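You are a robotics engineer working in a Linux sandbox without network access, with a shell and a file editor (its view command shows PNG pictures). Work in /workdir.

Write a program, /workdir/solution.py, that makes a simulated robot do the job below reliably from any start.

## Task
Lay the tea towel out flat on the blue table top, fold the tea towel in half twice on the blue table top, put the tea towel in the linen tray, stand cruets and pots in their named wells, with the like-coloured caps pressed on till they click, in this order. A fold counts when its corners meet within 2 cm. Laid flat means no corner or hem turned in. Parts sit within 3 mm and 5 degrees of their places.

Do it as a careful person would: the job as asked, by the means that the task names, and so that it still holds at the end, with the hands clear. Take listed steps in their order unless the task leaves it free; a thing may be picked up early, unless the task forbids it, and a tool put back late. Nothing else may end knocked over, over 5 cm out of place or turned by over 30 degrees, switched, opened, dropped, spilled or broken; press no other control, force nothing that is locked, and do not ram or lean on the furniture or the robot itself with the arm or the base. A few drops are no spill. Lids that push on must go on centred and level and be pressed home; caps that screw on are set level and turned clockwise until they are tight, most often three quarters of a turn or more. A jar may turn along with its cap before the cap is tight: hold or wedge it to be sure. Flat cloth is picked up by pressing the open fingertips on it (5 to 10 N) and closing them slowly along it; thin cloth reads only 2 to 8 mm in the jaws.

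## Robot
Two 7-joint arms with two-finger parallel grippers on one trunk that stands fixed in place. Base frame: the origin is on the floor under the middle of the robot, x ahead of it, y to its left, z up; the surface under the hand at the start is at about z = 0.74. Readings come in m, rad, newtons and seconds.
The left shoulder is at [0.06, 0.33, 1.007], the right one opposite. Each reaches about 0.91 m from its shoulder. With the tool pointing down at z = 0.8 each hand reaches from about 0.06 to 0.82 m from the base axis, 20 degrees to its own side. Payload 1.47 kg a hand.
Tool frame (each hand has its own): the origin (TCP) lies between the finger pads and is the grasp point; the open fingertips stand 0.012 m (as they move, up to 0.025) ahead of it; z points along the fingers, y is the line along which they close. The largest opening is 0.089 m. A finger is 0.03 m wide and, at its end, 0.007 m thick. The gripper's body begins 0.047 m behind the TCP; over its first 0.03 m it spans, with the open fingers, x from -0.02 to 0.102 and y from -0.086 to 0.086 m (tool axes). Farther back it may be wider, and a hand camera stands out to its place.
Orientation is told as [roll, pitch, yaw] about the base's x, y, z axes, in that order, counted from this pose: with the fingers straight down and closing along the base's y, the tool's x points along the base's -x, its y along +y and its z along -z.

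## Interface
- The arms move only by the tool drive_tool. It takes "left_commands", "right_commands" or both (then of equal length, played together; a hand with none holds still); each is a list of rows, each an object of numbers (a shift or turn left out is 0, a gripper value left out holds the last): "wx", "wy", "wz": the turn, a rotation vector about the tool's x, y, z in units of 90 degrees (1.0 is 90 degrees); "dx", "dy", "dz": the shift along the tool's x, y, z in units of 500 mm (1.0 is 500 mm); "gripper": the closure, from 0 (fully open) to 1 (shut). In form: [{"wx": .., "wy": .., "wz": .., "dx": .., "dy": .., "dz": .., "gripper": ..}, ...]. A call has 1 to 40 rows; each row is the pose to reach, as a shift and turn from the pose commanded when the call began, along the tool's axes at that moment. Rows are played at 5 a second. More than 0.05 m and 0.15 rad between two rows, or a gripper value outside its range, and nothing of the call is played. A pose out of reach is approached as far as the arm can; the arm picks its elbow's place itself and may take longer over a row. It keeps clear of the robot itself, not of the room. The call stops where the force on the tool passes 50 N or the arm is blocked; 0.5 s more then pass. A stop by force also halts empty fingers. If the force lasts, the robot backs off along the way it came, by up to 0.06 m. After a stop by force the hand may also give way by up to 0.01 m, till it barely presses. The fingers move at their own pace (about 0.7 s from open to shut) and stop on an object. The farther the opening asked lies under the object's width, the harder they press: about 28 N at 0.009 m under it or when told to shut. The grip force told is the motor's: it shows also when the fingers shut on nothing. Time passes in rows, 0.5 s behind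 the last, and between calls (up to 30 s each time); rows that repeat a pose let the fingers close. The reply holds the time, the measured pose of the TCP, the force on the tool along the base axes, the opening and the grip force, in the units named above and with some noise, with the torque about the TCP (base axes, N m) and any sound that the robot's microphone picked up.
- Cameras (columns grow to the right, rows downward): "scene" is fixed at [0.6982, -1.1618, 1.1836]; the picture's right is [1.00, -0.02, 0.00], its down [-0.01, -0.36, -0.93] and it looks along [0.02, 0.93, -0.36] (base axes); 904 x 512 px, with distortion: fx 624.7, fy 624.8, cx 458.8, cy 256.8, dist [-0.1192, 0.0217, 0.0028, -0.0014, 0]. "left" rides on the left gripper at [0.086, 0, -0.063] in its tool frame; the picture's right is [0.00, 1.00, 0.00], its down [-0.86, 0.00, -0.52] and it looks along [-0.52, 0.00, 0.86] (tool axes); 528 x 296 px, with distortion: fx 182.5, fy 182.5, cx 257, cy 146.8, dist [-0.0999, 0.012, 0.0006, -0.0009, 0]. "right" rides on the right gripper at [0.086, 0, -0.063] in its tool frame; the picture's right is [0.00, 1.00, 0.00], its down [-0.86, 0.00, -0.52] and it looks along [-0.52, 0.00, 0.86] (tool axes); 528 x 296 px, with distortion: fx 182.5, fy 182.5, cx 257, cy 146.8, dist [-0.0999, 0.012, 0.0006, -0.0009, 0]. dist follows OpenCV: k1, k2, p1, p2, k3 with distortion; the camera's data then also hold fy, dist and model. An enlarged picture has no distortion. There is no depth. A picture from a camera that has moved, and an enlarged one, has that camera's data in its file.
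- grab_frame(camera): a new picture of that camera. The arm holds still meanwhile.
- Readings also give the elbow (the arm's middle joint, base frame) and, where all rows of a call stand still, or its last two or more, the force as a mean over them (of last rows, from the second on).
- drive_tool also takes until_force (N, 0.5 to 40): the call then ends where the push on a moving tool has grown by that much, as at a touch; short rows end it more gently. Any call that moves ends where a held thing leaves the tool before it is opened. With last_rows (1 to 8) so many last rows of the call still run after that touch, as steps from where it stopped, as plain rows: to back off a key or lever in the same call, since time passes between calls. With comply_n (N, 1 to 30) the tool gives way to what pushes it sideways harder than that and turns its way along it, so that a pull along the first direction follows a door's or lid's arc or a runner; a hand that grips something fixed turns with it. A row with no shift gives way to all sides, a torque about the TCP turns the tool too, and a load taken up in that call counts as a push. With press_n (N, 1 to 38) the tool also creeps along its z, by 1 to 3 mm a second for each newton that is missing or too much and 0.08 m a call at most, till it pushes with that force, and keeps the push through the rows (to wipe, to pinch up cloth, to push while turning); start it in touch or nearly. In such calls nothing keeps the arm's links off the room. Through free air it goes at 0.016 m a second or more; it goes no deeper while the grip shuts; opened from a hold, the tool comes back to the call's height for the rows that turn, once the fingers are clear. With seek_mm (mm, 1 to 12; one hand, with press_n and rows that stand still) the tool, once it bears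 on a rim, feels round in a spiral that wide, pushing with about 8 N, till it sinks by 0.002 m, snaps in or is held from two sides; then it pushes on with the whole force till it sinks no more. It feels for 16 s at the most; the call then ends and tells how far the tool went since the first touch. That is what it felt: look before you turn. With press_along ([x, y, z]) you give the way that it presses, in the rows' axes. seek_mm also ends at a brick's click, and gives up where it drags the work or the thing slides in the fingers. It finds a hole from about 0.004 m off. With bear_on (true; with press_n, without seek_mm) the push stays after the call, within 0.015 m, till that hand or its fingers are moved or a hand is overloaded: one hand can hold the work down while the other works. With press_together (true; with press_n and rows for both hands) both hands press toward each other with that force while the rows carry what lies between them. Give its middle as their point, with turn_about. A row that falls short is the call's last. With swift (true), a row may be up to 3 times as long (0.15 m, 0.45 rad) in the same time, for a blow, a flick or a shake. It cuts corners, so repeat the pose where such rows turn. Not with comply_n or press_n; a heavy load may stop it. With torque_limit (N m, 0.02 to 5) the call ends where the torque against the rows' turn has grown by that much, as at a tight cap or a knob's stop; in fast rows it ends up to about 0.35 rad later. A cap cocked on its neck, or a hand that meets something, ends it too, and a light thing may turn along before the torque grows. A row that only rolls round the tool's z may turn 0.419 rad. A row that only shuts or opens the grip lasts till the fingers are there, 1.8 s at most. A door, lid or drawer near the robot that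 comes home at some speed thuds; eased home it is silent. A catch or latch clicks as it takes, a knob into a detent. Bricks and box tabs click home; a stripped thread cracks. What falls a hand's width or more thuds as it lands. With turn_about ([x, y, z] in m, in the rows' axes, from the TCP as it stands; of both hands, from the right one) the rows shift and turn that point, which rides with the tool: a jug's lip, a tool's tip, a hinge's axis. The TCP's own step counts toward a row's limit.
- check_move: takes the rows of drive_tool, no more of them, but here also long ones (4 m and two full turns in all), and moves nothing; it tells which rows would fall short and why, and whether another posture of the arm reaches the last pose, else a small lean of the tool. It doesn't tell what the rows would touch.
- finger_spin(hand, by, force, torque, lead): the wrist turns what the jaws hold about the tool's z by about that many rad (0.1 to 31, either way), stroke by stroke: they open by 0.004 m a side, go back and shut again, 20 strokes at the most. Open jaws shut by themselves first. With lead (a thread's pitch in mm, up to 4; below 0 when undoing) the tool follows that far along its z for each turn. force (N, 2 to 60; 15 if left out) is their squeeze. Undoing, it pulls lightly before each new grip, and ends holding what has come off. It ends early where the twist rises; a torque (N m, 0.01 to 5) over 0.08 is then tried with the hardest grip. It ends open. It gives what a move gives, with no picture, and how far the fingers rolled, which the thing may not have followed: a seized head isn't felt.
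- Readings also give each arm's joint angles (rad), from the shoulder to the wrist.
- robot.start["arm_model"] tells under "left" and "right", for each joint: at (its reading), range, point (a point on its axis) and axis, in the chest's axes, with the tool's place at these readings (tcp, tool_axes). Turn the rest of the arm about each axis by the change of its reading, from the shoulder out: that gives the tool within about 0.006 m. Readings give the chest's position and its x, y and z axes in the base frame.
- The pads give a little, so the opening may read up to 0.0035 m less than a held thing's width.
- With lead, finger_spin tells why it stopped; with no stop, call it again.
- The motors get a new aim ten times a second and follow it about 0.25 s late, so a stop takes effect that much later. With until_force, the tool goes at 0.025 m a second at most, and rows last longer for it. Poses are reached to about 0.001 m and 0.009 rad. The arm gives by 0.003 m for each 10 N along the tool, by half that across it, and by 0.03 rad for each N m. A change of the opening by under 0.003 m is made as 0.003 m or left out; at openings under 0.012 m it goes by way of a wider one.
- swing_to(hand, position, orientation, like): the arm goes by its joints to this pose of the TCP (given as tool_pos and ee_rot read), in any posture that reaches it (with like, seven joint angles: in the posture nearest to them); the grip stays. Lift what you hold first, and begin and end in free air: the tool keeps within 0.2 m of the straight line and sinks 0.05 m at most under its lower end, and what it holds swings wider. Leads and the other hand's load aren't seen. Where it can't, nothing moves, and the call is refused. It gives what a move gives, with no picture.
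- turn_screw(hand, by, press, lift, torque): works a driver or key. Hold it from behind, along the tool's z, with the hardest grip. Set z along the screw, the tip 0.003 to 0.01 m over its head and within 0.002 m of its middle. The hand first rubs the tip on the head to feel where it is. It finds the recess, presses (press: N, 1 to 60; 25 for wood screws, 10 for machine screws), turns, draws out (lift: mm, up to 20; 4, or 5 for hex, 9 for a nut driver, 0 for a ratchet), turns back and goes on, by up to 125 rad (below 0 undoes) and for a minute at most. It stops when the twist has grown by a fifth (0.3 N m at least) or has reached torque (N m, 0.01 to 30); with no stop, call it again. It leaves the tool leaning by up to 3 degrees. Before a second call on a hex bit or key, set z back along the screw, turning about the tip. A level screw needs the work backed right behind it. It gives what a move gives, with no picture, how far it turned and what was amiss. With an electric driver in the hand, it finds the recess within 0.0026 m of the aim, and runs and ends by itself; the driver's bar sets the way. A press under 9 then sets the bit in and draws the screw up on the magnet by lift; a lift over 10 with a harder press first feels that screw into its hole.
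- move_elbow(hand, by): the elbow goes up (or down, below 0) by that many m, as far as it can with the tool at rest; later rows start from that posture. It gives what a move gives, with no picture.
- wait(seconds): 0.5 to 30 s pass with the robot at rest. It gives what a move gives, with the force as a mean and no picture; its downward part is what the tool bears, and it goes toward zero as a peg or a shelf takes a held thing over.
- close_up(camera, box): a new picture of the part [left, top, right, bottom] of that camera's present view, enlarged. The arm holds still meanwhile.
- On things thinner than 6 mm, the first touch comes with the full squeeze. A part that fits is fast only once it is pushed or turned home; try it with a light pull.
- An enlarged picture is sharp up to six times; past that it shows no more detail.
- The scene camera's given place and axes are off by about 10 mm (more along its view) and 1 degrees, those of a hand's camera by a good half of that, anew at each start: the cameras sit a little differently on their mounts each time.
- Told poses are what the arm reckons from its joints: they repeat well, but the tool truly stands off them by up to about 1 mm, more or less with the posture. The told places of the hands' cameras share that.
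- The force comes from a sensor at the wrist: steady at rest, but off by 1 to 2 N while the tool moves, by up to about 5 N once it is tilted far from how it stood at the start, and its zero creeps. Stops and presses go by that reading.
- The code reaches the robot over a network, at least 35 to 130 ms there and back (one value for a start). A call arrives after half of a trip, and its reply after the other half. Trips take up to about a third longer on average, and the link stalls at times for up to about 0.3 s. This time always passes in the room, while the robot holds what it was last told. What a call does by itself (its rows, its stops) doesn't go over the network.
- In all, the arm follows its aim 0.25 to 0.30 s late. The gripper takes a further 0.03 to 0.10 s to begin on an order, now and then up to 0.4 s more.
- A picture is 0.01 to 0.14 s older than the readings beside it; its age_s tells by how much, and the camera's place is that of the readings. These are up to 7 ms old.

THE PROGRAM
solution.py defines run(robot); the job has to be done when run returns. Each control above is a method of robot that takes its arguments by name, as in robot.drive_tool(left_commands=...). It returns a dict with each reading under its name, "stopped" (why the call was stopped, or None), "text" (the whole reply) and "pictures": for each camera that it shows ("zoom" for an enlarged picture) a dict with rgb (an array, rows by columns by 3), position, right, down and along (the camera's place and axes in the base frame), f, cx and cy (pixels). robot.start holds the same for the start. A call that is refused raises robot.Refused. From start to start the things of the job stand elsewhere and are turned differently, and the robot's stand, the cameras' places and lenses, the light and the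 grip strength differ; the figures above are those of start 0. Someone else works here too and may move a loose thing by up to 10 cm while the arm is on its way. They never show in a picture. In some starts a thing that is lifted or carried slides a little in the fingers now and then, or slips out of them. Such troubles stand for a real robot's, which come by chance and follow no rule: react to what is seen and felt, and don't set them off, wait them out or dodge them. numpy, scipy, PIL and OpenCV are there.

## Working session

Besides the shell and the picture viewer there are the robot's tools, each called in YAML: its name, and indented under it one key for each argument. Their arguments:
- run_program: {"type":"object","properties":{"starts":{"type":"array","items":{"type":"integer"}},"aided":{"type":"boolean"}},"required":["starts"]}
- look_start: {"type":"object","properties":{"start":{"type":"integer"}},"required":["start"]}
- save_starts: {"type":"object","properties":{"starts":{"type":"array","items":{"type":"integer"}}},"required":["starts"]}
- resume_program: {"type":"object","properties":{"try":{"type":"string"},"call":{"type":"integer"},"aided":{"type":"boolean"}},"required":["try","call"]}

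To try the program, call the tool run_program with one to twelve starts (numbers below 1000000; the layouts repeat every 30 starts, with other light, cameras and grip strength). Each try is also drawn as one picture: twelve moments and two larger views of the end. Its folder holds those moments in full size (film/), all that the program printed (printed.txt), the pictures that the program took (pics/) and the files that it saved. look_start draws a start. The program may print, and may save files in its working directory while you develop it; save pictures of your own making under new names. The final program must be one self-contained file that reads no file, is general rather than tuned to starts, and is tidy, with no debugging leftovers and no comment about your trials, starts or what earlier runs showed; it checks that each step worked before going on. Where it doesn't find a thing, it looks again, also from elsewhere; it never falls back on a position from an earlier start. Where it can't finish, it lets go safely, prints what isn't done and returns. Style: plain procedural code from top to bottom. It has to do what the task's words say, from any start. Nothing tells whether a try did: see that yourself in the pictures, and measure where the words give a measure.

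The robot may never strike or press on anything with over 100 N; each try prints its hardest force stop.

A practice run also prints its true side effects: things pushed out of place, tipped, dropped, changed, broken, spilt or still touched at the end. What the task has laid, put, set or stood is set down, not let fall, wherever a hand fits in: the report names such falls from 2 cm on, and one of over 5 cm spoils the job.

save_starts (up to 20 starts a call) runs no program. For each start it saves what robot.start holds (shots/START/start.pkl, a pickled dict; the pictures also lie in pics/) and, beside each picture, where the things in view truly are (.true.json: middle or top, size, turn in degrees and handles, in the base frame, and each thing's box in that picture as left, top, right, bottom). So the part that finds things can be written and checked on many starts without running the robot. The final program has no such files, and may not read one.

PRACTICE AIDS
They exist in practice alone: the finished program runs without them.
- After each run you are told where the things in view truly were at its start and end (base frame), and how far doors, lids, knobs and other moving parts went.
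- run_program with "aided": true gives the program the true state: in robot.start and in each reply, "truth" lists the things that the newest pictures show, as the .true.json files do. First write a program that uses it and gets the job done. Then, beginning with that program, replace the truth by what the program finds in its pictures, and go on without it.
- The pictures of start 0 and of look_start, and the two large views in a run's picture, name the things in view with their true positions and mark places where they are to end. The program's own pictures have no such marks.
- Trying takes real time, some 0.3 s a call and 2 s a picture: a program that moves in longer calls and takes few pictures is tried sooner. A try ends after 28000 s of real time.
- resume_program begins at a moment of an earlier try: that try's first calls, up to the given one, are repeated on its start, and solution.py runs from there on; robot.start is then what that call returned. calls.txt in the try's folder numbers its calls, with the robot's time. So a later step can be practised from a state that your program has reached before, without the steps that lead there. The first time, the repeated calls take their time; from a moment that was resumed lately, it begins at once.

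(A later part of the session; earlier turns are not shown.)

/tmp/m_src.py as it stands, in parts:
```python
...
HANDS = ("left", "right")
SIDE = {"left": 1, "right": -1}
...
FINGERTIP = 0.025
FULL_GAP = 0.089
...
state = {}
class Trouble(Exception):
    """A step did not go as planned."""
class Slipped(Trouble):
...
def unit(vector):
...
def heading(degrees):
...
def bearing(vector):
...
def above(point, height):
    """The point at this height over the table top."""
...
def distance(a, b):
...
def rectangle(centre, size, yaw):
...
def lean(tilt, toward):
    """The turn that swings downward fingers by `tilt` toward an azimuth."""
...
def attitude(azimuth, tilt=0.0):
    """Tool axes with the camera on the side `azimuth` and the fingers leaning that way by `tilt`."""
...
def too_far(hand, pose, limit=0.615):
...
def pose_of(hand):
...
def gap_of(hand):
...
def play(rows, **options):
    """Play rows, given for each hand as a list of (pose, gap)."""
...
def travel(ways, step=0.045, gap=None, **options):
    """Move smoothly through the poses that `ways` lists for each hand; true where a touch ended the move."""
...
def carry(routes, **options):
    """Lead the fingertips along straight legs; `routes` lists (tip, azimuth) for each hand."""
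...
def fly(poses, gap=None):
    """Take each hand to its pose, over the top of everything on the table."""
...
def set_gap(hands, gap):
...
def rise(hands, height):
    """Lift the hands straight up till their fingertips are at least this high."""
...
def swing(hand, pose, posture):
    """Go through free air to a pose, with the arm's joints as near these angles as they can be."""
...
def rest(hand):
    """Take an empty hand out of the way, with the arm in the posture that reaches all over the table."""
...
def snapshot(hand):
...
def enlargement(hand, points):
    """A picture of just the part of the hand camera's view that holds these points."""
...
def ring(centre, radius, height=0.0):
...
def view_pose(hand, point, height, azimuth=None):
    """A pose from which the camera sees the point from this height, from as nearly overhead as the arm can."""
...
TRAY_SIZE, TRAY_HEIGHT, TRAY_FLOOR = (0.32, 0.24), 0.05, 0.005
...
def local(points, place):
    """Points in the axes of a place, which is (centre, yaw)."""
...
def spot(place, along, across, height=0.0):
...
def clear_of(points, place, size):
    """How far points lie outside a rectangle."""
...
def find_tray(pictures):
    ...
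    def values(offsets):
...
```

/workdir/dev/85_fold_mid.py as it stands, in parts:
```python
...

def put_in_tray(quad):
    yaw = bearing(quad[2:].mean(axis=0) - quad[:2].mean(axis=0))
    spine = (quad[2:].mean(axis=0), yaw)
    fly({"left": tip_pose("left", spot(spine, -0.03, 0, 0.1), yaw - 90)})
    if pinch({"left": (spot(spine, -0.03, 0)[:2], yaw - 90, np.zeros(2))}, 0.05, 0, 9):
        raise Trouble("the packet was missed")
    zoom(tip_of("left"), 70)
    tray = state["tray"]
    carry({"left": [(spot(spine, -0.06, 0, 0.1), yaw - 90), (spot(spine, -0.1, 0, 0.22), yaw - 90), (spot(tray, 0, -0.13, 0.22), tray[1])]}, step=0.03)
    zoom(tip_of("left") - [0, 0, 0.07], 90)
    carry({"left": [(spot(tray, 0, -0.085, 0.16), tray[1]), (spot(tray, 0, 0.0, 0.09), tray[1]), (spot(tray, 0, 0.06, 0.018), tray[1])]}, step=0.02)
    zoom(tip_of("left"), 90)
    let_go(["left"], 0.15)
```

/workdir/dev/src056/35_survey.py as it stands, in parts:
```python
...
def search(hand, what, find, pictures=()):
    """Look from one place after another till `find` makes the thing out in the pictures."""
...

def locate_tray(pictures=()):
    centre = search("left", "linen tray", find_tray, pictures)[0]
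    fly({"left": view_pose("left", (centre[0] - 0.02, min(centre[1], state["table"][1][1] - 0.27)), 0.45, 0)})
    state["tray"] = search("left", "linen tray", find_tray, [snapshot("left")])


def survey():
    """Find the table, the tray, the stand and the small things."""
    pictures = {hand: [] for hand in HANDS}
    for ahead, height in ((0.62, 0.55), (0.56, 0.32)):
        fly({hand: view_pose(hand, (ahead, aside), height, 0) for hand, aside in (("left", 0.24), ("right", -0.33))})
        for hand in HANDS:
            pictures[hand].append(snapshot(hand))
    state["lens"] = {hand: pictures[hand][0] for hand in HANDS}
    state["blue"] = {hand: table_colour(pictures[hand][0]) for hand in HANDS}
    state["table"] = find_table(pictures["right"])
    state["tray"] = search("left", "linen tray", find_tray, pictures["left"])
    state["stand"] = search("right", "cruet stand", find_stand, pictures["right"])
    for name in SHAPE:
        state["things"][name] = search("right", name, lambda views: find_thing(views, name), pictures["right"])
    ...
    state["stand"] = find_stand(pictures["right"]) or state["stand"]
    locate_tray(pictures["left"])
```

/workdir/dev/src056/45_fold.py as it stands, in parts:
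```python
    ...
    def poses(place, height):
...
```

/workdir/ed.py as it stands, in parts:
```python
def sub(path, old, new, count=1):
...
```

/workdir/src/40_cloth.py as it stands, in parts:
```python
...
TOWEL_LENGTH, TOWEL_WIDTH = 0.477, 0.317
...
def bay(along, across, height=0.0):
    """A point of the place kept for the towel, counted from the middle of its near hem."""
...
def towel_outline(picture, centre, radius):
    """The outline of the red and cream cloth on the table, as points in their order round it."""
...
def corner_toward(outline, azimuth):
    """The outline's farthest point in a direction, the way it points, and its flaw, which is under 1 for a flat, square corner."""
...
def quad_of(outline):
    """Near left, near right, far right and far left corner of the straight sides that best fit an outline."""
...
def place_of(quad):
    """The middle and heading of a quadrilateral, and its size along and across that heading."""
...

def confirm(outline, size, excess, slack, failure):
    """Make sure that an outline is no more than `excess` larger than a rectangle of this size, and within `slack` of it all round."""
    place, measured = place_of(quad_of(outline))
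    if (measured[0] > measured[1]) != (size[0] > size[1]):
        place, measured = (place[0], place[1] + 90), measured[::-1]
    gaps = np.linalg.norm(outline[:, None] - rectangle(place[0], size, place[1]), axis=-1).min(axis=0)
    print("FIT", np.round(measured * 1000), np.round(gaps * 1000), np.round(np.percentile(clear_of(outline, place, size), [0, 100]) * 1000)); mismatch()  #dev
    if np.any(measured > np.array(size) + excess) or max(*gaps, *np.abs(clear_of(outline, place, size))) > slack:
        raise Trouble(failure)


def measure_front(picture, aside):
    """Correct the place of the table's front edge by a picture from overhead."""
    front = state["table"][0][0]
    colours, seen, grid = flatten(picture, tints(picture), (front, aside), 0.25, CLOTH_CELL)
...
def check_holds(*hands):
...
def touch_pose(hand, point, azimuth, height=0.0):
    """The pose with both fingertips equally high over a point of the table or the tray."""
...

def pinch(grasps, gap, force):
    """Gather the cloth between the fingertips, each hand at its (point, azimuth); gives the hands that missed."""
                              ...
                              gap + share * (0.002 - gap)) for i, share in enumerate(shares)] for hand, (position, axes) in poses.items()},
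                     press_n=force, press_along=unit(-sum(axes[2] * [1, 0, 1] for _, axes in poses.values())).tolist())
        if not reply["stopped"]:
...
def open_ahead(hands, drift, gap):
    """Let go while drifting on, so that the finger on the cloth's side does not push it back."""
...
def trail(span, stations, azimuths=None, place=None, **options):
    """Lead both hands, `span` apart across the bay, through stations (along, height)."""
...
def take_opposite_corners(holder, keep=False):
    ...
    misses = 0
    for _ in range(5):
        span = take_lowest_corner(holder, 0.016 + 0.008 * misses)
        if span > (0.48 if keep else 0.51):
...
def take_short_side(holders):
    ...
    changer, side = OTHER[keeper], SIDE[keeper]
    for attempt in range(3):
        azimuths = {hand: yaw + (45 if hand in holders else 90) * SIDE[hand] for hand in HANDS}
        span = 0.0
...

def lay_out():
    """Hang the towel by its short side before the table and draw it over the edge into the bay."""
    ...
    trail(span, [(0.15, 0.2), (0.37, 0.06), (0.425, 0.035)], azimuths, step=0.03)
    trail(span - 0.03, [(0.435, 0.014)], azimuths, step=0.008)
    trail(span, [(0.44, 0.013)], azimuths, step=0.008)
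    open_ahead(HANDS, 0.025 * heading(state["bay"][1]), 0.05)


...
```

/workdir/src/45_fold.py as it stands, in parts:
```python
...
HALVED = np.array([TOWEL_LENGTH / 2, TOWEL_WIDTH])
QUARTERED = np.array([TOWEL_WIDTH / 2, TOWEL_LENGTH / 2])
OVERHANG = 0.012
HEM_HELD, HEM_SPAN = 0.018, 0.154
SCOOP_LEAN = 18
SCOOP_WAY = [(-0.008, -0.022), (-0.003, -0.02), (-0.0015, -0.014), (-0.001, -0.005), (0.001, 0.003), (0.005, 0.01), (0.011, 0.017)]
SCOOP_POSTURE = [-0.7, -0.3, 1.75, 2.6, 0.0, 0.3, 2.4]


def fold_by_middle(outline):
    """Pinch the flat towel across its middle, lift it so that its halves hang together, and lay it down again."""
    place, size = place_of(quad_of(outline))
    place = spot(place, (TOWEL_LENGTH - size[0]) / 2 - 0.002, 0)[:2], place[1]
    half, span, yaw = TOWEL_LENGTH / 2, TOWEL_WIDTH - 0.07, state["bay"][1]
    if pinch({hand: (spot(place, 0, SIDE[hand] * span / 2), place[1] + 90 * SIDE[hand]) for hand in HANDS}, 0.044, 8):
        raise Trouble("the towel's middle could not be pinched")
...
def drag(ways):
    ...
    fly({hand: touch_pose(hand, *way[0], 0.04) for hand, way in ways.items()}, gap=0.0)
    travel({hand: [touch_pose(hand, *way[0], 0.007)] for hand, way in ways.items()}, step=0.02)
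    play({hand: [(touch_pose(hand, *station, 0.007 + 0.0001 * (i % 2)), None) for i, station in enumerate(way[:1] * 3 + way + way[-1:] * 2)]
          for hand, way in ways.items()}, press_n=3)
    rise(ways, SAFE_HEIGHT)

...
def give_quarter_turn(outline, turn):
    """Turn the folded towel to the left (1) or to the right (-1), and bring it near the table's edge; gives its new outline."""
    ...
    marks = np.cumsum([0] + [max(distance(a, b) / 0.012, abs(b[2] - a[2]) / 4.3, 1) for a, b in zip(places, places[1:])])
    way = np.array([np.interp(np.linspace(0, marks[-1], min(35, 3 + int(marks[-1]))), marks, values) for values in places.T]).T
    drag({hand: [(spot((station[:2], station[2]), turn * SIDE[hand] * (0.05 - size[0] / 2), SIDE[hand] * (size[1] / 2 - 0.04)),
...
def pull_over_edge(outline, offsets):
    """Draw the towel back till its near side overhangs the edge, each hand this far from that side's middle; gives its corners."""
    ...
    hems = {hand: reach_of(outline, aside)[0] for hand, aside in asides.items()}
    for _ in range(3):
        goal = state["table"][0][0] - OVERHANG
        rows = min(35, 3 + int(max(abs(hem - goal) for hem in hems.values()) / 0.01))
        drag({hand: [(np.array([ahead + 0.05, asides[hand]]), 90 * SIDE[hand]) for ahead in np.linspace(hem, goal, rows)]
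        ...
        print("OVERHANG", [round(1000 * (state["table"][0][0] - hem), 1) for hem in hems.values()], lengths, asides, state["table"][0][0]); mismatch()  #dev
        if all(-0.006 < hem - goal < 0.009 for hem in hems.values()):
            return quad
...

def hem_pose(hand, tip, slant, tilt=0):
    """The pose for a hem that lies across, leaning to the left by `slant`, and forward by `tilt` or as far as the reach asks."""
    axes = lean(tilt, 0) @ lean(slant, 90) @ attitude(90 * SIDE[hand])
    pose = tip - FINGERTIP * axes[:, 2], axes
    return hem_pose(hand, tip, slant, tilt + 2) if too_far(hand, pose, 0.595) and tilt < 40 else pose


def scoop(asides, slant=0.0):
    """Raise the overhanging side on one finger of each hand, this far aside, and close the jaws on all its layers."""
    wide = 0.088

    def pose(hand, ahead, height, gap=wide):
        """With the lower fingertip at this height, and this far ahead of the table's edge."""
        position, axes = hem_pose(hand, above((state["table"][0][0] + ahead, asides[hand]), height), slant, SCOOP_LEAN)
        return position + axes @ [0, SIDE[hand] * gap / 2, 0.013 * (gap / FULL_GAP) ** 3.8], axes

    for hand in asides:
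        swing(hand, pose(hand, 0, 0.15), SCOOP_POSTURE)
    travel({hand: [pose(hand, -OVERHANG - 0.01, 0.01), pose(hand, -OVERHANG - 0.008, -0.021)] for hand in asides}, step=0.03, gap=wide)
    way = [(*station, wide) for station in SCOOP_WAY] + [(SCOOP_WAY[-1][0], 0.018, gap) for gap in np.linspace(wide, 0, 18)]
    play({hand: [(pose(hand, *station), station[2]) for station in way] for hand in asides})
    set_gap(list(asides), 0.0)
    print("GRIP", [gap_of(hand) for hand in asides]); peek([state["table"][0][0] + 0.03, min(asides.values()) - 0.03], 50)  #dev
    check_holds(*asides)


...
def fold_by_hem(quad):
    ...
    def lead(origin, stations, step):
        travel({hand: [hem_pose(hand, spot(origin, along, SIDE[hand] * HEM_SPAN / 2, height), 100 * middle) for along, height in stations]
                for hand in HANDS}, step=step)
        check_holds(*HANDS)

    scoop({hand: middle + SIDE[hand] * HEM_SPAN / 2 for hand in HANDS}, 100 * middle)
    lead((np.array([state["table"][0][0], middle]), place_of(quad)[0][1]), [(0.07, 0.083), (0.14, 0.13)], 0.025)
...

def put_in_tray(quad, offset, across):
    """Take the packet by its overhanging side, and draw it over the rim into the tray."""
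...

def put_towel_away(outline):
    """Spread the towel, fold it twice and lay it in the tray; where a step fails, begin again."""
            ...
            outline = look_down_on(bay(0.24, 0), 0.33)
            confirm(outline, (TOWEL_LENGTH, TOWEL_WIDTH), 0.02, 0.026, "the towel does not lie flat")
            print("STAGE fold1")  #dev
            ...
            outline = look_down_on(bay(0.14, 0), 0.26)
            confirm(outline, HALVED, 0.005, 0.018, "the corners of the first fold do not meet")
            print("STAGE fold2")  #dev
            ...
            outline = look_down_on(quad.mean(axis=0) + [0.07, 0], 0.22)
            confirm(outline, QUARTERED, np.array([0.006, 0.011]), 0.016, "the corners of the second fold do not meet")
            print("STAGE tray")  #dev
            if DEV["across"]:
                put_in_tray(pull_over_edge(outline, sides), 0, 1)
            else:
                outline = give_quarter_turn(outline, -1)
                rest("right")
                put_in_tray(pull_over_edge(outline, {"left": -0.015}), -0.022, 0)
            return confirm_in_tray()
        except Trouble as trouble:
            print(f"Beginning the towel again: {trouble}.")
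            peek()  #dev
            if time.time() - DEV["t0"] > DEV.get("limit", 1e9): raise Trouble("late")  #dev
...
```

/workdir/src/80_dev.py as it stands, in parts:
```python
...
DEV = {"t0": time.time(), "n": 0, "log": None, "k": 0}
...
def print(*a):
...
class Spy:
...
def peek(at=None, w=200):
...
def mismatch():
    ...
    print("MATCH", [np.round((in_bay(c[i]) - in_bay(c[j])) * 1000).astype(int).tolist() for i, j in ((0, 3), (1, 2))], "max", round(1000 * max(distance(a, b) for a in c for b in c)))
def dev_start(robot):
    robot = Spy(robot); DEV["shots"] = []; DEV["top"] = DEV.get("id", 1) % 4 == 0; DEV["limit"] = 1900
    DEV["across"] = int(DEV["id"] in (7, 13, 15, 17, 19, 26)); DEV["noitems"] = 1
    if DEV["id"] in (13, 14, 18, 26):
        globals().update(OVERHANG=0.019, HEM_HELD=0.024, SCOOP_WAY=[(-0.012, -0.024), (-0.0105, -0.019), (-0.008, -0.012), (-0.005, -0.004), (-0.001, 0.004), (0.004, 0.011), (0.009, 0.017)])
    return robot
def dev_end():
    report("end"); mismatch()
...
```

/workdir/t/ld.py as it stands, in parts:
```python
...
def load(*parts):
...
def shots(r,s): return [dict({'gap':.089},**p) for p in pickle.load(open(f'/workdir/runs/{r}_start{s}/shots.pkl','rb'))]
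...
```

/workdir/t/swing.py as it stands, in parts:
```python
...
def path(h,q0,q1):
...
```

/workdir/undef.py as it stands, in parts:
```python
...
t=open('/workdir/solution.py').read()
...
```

```bash
cd /workdir && mkdir -p dev/src057 && cp src/*.py dev/src057/ && cat ed.py && python3 - <<'E'
from ed import sub
F='src/45_fold.py'
sub(F,'''def fold_by_middle(outline):
    """Pinch the flat towel across its middle, lift it so that its halves hang together, and lay it down again."""
    place, size = place_of(quad_of(outline))
    place = spot(place, (TOWEL_LENGTH - size[0]) / 2 - 0.002, 0)[:2], place[1]
    half, span, yaw = TOWEL_LENGTH / 2, TOWEL_WIDTH - 0.07, state["bay"][1]
''','''def fold_by_middle(outline):
    """Pinch the flat towel across its middle, lift it so that its halves hang together, and lay it down again."""
    half, span, yaw = TOWEL_LENGTH / 2, TOWEL_WIDTH - 0.07, state["bay"][1]
    left, right = [np.mean([corner_toward(outline, yaw + angle * SIDE[hand])[0] for angle in (45, 135)], axis=0) for hand in HANDS]
    place = (left + right) / 2 + 0.001 * heading(yaw), bearing(left - right) - 90
''')
sub(F,'''    travel({hand: [touch_pose(hand, *way[0], 0.007)] for hand, way in ways.items()}, step=0.02)
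    play({hand: [(touch_pose(hand, *station, 0.007 + 0.0001 * (i % 2)), None) for i, station in enumerate(way[:1] * 3 + way + way[-1:] * 2)]
          for hand, way in ways.items()}, press_n=3)
''','''    travel({hand: [touch_pose(hand, *way[0], 0.005)] for hand, way in ways.items()}, step=0.02)
    play({hand: [(touch_pose(hand, *station, 0.005 + 0.0001 * (i % 2)), None) for i, station in enumerate(way[:1] * 6 + way + way[-1:])]
          for hand, way in ways.items()}, press_n=4)
''')
sub(F,'min(35, 3 + int(marks[-1]))','min(33, 3 + int(marks[-1]))')
sub(F,'rows = min(35, 3 + int(','rows = min(33, 3 + int(')
sub(F,'if all(-0.006 < hem - goal < 0.009 for hem in hems.values()):','if all(abs(hem - goal) < 0.0085 + 0.002 * attempt for hem in hems.values()):')
sub(F,'''    for _ in range(3):
        goal = state''','''    for attempt in range(3):
        goal = state''')
sub(F,'''def hem_pose(hand, tip, slant, tilt=0):
    """The pose for a hem that lies across, leaning to the left by `slant`, and forward by `tilt` or as far as the reach asks."""
    axes = lean(tilt, 0) @ lean(slant, 90) @ attitude(90 * SIDE[hand])
    pose = tip - FINGERTIP * axes[:, 2], axes
    return hem_pose(hand, tip, slant, tilt + 2) if too_far(hand, pose, 0.595) and tilt < 40 else pose


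def scoop(asides, slant=0.0):
    """Raise the overhanging side on one finger of each hand, this far aside, and close the jaws on all its layers."""
    wide = 0.088

    def pose(hand, ahead, height, gap=wide):
        """With the lower fingertip at this height, and this far ahead of the table's edge."""
        position, axes = hem_pose(hand, above((state["table"][0][0] + ahead, asides[hand]), height), slant, SCOOP_LEAN)
        return position + axes @ [0, SIDE[hand] * gap / 2, 0.013 * (gap / FULL_GAP) ** 3.8], axes

    for hand in asides:
        swing(hand, pose(hand, 0, 0.15), SCOOP_POSTURE)
    travel({hand: [pose(hand, -OVERHANG - 0.01, 0.01), pose(hand, -OVERHANG - 0.008, -0.021)] for hand in asides}, step=0.03, gap=wide)
    way = [(*station, wide) for station in SCOOP_WAY] + [(SCOOP_WAY[-1][0], 0.018, gap) for gap in np.linspace(wide, 0, 18)]
    play({hand: [(pose(hand, *station), station[2]) for station in way] for hand in asides})
    set_gap(list(asides), 0.0)
    print("GRIP", [gap_of(hand) for hand in asides]); peek([state["table"][0][0] + 0.03, min(asides.values()) - 0.03], 50)  #dev
    check_holds(*asides)
''','''def hem_pose(hand, tip, azimuth, slant, tilt=0):
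    """The pose for a hem that lies across, leaning to the left by `slant`, and forward by `tilt` or as far as the reach asks."""
    axes = lean(tilt, 0) @ lean(slant, 90) @ attitude(azimuth)
    pose = tip - FINGERTIP * axes[:, 2], axes
    return hem_pose(hand, tip, azimuth, slant, tilt + 2) if too_far(hand, pose, 0.595) and tilt < 40 else pose


def scoop(grips, slant=0.0):
    """Raise the overhanging side on one finger of each hand, at its (aside, azimuth), and close the jaws on all the layers."""
    wide = 0.088

    def pose(hand, ahead, height, gap=wide):
        """With the lower fingertip at this height, and this far ahead of the table's edge."""
        aside, azimuth = grips[hand]
        position, axes = hem_pose(hand, above((state["table"][0][0] + ahead, aside), height), azimuth, slant, SCOOP_LEAN)
        return position + axes @ [0, np.sign(azimuth) * gap / 2, 0.013 * (gap / FULL_GAP) ** 3.8], axes

    for hand in grips:
        swing(hand, pose(hand, 0, 0.15), SCOOP_POSTURE if len(grips) == 2 else CROSS_POSTURE)
    travel({hand: [pose(hand, -OVERHANG - 0.012, 0.01), pose(hand, -OVERHANG - 0.01, -0.021)] for hand in grips}, step=0.03, gap=wide)
    way = [(*station, wide) for station in SCOOP_WAY] + [(SCOOP_WAY[-1][0], 0.018, gap) for gap in np.linspace(wide, 0, 18)]
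    play({hand: [(pose(hand, *station), station[2]) for station in way] for hand in grips})
    set_gap(list(grips), 0.0)
    print("GRIP", [gap_of(hand) for hand in grips]); peek([state["table"][0][0] + 0.03, min(grips.values())[0] - 0.03], 50)  #dev
    check_holds(*grips)
''')
sub(F,'''SCOOP_POSTURE = [-0.7, -0.3, 1.75, 2.6, 0.0, 0.3, 2.4]
''','''SCOOP_POSTURE = [-0.7, -0.3, 1.75, 2.6, 0.0, 0.3, 2.4]
CROSS_POSTURE = [-0.9, -0.2, 0.0, 1.9, 0.0, 1.2, 0.7]
''')
sub(F,'''        travel({hand: [hem_pose(hand, spot(origin, along, SIDE[hand] * HEM_SPAN / 2, height), 100 * middle) for along, height in stations]
                for hand in HANDS}, step=step)''','''        travel({hand: [hem_pose(hand, spot(origin, along, SIDE[hand] * HEM_SPAN / 2, height), 90 * SIDE[hand], 100 * middle)
                       for along, height in stations] for hand in HANDS}, step=step)''')
sub(F,'scoop({hand: middle + SIDE[hand] * HEM_SPAN / 2 for hand in HANDS}, 100 * middle)','scoop({hand: (middle + SIDE[hand] * HEM_SPAN / 2, 90 * SIDE[hand]) for hand in HANDS}, 100 * middle)')
s=open(F).read(); a=s.index('def put_in_tray'); b=s.index('def put_towel_away')
s=s[:a]+'''def put_in_tray(quad):
    """Take the packet by its overhanging hems, turn it about, and draw it over the rim into the tray."""
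    offset, length = -0.022, QUARTERED[1] - HEM_HELD
    grip = np.array([state["table"][0][0], quad[:2, 1].mean() + offset]), place_of(quad)[0][1]

    def lead(stations, step):
        rim = spot(state["tray"], -TRAY_SIZE[0] / 2, -offset)[:2], state["tray"][1]
        carry({"left": [(spot(rim, along, 0, height), rim[1] + 90) for along, height in stations]}, step=step)
        check_holds("left")

    scoop({"left": (grip[0][1], -90)})
    carry({"left": [(spot(grip, share * length / 2, 0, share * (length + 0.07)), -90) for share in (0.4, 1)]}, step=0.03)
    lead([(-0.06, length + 0.07)], 0.035)
    seen = find_tray([snapshot("left")])
    print("TRAY", state["tray"], seen)  #dev
    if seen and distance(seen[0], state["tray"][0]) > 0.035:
        state["tray"] = seen
    lead([(length - outside) * heading(slope) + [0, TRAY_HEIGHT]
          for slope, outside in ((110, 0.04), (70, 0.04), (45, 0.04), (20, 0.028), (2, 0.004))] + [(length + 0.031, 0.022)], 0.022)
    peek(state["tray"][0], 90)  #dev
    open_ahead(["left"], 0.022 * heading(state["tray"][1]), 0.03)


def confirm_in_tray():
    locate_tray()
    picture = enlargement("left", ring(state["tray"][0], 0.22))
    DEV["shots"].append(dict(picture, tag="tray", truth=DEV["truth"]))  #dev
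    outline = towel_outline(picture, state["tray"][0], 0.3)
    print("TRAY", state["tray"], clear_of(outline, state["tray"], TRAY_SIZE).max())  #dev
    if clear_of(outline, state["tray"], TRAY_SIZE).max() > 0:
        raise Trouble("the towel is not wholly in the tray")
    confirm(outline, QUARTERED, 0.018, 0.02, "the towel has come undone in the tray")


'''+s[b:]
open(F,'w').write(s)
sub(F,'''            if DEV["across"]:
                put_in_tray(pull_over_edge(outline, sides), 0, 1)
            else:
                outline = give_quarter_turn(outline, -1)
                rest("right")
                put_in_tray(pull_over_edge(outline, {"left": -0.015}), -0.022, 0)
''','''            outline = give_quarter_turn(outline, -1)
            rest("right")
            locate_tray()
            quad = pull_over_edge(outline, {"left": -0.015})
            rest("right")
            put_in_tray(quad)
''')
F='src/35_survey.py'
sub(F,'''def locate_tray(pictures=()):
    centre = search("left", "linen tray", find_tray, pictures)[0]
    fly({"left": view_pose("left", (centre[0] - 0.02, min(centre[1], state["table"][1][1] - 0.27)), 0.45, 0)})
''','''def locate_tray():
    centre = state["tray"][0]
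    fly({"left": view_pose("left", (centre[0] - 0.02, min(centre[1], state["table"][1][1] - 0.27)), 0.45, 0)}, gap=FULL_GAP)
''')
sub(F,'locate_tray(pictures["left"])','locate_tray()')
F='src/40_cloth.py'
sub(F,'''    trail(span - 0.03, [(0.435, 0.014)], azimuths, step=0.008)
    trail(span, [(0.44, 0.013)], azimuths, step=0.008)
    open_ahead(HANDS, 0.025 * heading(state["bay"][1]), 0.05)
''','''    unpinch(span, 0.44)
''')
sub(F,'''def lay_out():''','''def unpinch(span, along):
    """Land each corner moving inward, so that its flap trails outward, then wipe the pinches out with opening jaws."""
    def pose(hand, outward, height):
        return touch_pose(hand, bay(along, SIDE[hand] * (span / 2 + outward)), state["bay"][1], height)

    landing = ((0.01, 0.016), (-0.004, 0.007), (-0.02, 0.003))
    travel({"left": [pose("left", 0.02, 0.03)] + [pose("left", *station) for station in landing],
            "right": [pose("right", outward, 0.03) for outward in (-0.02, -0.01, 0.004, 0.02)]}, step=0.01)
    travel({"right": [pose("right", *station) for station in landing]}, step=0.01)
    peek(bay(along, 0), 60)  #dev
    wipe = [(-0.02, None)] * 4 + [(outward, None) for outward in np.linspace(-0.015, 0.003, 4)]
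    wipe += [(0.003 + gap / 2, gap) for gap in np.linspace(0.008, 0.044, 8)] + [(0.025, 0.044)]
    play({hand: [(pose(hand, outward, 0.003 + 0.0001 * (i % 2)), gap) for i, (outward, gap) in enumerate(wipe)] for hand in HANDS},
         press_n=3, press_along=straight_down(HANDS))
    peek(bay(along, 0), 60)  #dev
    rise(HANDS, 0.2)


def lay_out():''')
sub(F,'''                     press_n=force, press_along=unit(-sum(axes[2] * [1, 0, 1] for _, axes in poses.values())).tolist())''','''                     press_n=force, press_along=straight_down(grasps))''')
sub(F,'''def pinch(grasps, gap, force):''','''def straight_down(hands):
    """The way down in the axes of these tools, which stand with level fingertips."""
    return unit(-sum(pose_of(hand)[1][2] * [1, 0, 1] for hand in hands)).tolist()


def pinch(grasps, gap, force):''')
sub(F,'''    for _ in range(5):
        span = take_lowest_corner''','''    for _ in range(6):
        span = take_lowest_corner''')
sub(F,'''    if np.any(measured > np.array(size) + excess) or max(''','''    points = local(outline, place)
    extents = np.array([max(np.ptp(points[side * points[:, 1 - axis] > size[1 - axis] / 4, axis]) for side in (-1, 1)) for axis in (0, 1)]) if False else None  #dev
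    if np.any(measured > np.array(size) + excess) or max(''')
E
grep -n "extents\|points = local(outline" src/40_cloth.py; cat t/trayc.py
```

```text
def sub(path, old, new, count=1):
    t=open(path).read()
    assert t.count(old)>=1, (path, old)
    if count==1: assert t.count(old)==1, (path, old, t.count(old))
    open(path,'w').write(t.replace(old,new))
85:    points = local(outline, place)
86:    extents = np.array([max(np.ptp(points[side * points[:, 1 - axis] > size[1 - axis] / 4, axis]) for side in (-1, 1)) for axis in (0, 1)]) if False else None  #dev
import sys,re; sys.path.insert(0,'/workdir/t')
from ld import *
from numpy import array,float32
m=load(10,20,30,35,40,45); m.mismatch=lambda:0
st=eval([l for l in open('/workdir/runs/037_start2/log.txt') if l.startswith('STATE')][-1][6:]); m.state.update(st); m.state['wells']=None
for r in ('048','052','053','055'):
    for p in pickle.load(open(f'/workdir/runs/{r}_start2/shots.pkl','rb')):
        if p.get('tag')=='tray':
            tray=m.state['tray']; o=m.towel_outline(p,tray[0],0.3); print(r, m.clear_of(o,tray,m.TRAY_SIZE).max()*1000)
            try: m.confirm(o,m.QUARTERED,0.03,0.025,'bad')
            except m.Trouble as e: print(e)
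```

```bash
cd /workdir && python3 - <<'E'
from ed import sub
F='src/40_cloth.py'
s=open(F).read(); a=s.index('def confirm('); b=s.index('def measure_front')
s=s[:a]+'''def confirm(outline, size, excess, slack, failure):
    """Make sure that no side of an outline is `excess` longer than that of a rectangle, and that it keeps within `slack` of it."""
    place, measured = place_of(quad_of(outline))
    if (measured[0] > measured[1]) != (size[0] > size[1]):
        place, measured = (place[0], place[1] + 90), measured[::-1]
    points = local(outline, place)
    sides = np.array([[np.ptp(points[way * points[:, 1 - axis] > measured[1 - axis] / 2 - 0.05, axis]) for axis in (0, 1)] for way in (1, -1)])
    gaps = np.linalg.norm(outline[:, None] - rectangle(place[0], size, place[1]), axis=-1).min(axis=0)
    print("FIT", np.round(measured * 1000), np.round(sides.T.ravel() * 1000), np.round(gaps * 1000), np.round(np.percentile(clear_of(outline, place, size), [0, 100]) * 1000)); mismatch()  #dev
    if np.any(sides > np.add(size, excess)) or max(*gaps, *np.abs(clear_of(outline, place, size))) > slack:
        raise Trouble(failure)


'''+s[b:]
open(F,'w').write(s)
F='src/45_fold.py'
sub(F,'confirm(outline, HALVED, 0.005, 0.018,','confirm(outline, HALVED, (0.008, 0.011), 0.018,')
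sub(F,'confirm(outline, QUARTERED, np.array([0.006, 0.011]), 0.016,','confirm(outline, QUARTERED, (0.011, 0.015), 0.016,')
sub(F,'confirm(outline, QUARTERED, 0.018, 0.02,','confirm(outline, QUARTERED, 0.018, 0.018,')
sub(F,'(TOWEL_LENGTH, TOWEL_WIDTH), 0.02, 0.026,','(TOWEL_LENGTH, TOWEL_WIDTH), 0.025, 0.024,')
F='src/80_dev.py'
s=open(F).read(); a=s.index('def dev_start'); b=s.index('def dev_end')
s=s[:a]+'''def dev_start(robot):
    robot = Spy(robot); DEV["shots"] = []; DEV["top"] = 0; DEV["limit"] = 2400; DEV["noitems"] = 0
    return robot
'''+s[b:]
open(F,'w').write(s)
E
cat > t/trayc.py <<'E'
import sys,re; sys.path.insert(0,'/workdir/t')
from ld import *
from numpy import array,float32
m=load(10,20,30,35,40,45); m.mismatch=lambda:0
import glob
for d in sorted(glob.glob('runs/05[67]_start*')):
    try: st=eval([l for l in open(d+'/log.txt') if l.startswith('STATE')][-1][6:]); P=pickle.load(open(d+'/shots.pkl','rb'))
    except Exception: continue
    m.state.update(st); m.state['wells']=None
    for p in P:
        if p.get('tag')=='tray':
            tray=m.state['tray']; seen=m.find_tray([p]); o=m.towel_outline(p,tray[0],0.3); T=np.array(next(t for t in p['truth'] if t['name']=='tea towel')['own_corners'])
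            print(d, np.round(1000*tray[0]),round(tray[1]), seen and (np.round(1000*seen[0]),round(seen[1])), m.DEV['score'], round(m.clear_of(o,tray,m.TRAY_SIZE).max()*1000), round(1000*max(m.distance(a,b) for a in T for b in T)))
            try: m.confirm(o,m.QUARTERED,0.018,0.018,'bad')
            except m.Trouble as e: print(e)
E
python3 t/trayc.py
cat > src/94_probe.py <<'E'
def run(robot):
    state.update(robot=Spy(robot), reading=robot.start, mount={hand: np.zeros(6) for hand in HANDS}, things={}, heap=[], wells=None, done=[], taken=None)
    DEV["joints"] = 1
    g = globals(); g["check_holds"] = lambda *a: 0; g["peek"] = lambda *a: 0; g["snapshot"] = lambda *a: 0; g["find_tray"] = lambda *a: None
    front, tray, ys = {5: (.23, (.564, .334, 24), (0.02, -0.06)), 18: (.28, (.474, .238, 3), (-0.02, -0.11)), 12: (.33, (.623, .226, 25), (-0.02, -0.12)), 29: (.33, (.559, .203, 28), (-0.06, -0.14)),
                       14: (.33, (.657, .488, 2), (0.03, -0.02)), 7: (.43, (.695, .412, 6), (0.0, -0.05)), 19: (.28, (.529, .239, -22), (-0.07,)), 8: (.28, (.471, .424, 2), (0.0,)), 1: (.38, (.691, .447, -2), (0,))}[DEV["id"]]
    state["table"] = (np.array([front, -.5]), np.array([front + .7, .5])); state["tray"] = np.array(tray[:2]), tray[2]
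    for y in ys:
        print("CASE", front, y)
        try:
            rest("right"); rest("left")
            put_in_tray(rectangle(np.array([front + .107, y + .022]), (.238, .16), 0))
        except (Trouble, robot.Refused) as e:
            print("TROUBLE", e, [l for l in state["reading"]["text"].split("\n") if "reach" in l])
    rest("left")
E
python3 build.py 10 20 30 35 40 45 50 80 94; python3 undef.py
```

```text
runs/056_start13 [596. 388.] -1 None 0.5179118516912872 -23 23
FIT [162. 238.] [170. 158. 243. 241.] [3. 4. 6. 1.] [-5.  6.]
runs/056_start14 [660. 490.] 2 (array([659., 489.]), 2) 0.9280111893363621 -23 35
FIT [158. 243.] [164. 154. 246. 245.] [3. 4. 4. 0.] [-4.  5.]
runs/056_start16 [658. 331.] 22 (array([657., 330.]), 20) 0.9212727648146609 -23 10
FIT [163. 243.] [166. 162. 245. 246.] [2. 3. 1. 1.] [-3.  5.]
runs/056_start26 [537. 307.] -15 None 0.4882287822332326 -31 21
FIT [165. 242.] [170. 165. 246. 244.] [1. 1. 1. 3.] [-2.  6.]
runs/057_start17 [634. 269.] 1 (array([635., 265.]), 3) 0.9104220980689639 -18 10
FIT [164. 231.] [168. 167. 243. 227.] [8. 9. 5. 8.] [-9.  8.]
runs/057_start20 [545. 337.] -16 (array([544., 335.]), -15) 0.8729256788889567 -17 9
FIT [161. 242.] [163. 165. 244. 247.] [2. 2. 1. 2.] [-3.  5.]
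runs/057_start26 [536. 308.] -15 (array([536., 305.]), -15) 0.8285655975341797 124 171
FIT [162. 290.] [163. 125. 253. 299.] [ 1.  6. 38.  8.] [-38.  36.]
bad
runs/057_start26 [536. 308.] -15 (array([536., 305.]), -16) 0.7433443864186605 62 150
FIT [206. 235.] [217. 176. 222. 205.] [14. 33.  6. 27.] [-26.  39.]
bad
1978 lines
unused ['survey', 'fill_stand', 'dev_start', 'dev_end', 'make_room', 'put_towel_away', 'plan_bay']
```

```bash
cd /workdir && python3 - <<'E'
import pickle,cv2,numpy as np
ims=[]
for d in ('056_start13','056_start26','056_start14'):
    p=[p for p in pickle.load(open(f'runs/{d}/shots.pkl','rb')) if p.get('tag')=='tray'][-1]; ims.append(cv2.resize(p['rgb'][...,::-1],(520,int(520*p['rgb'].shape[0]/p['rgb'].shape[1]))))
h=max(i.shape[0] for i in ims); cv2.imwrite('v.png',np.hstack([np.pad(i,((0,h-i.shape[0]),(0,0),(0,0))) for i in ims]))
E
```

```text
(no output)
```

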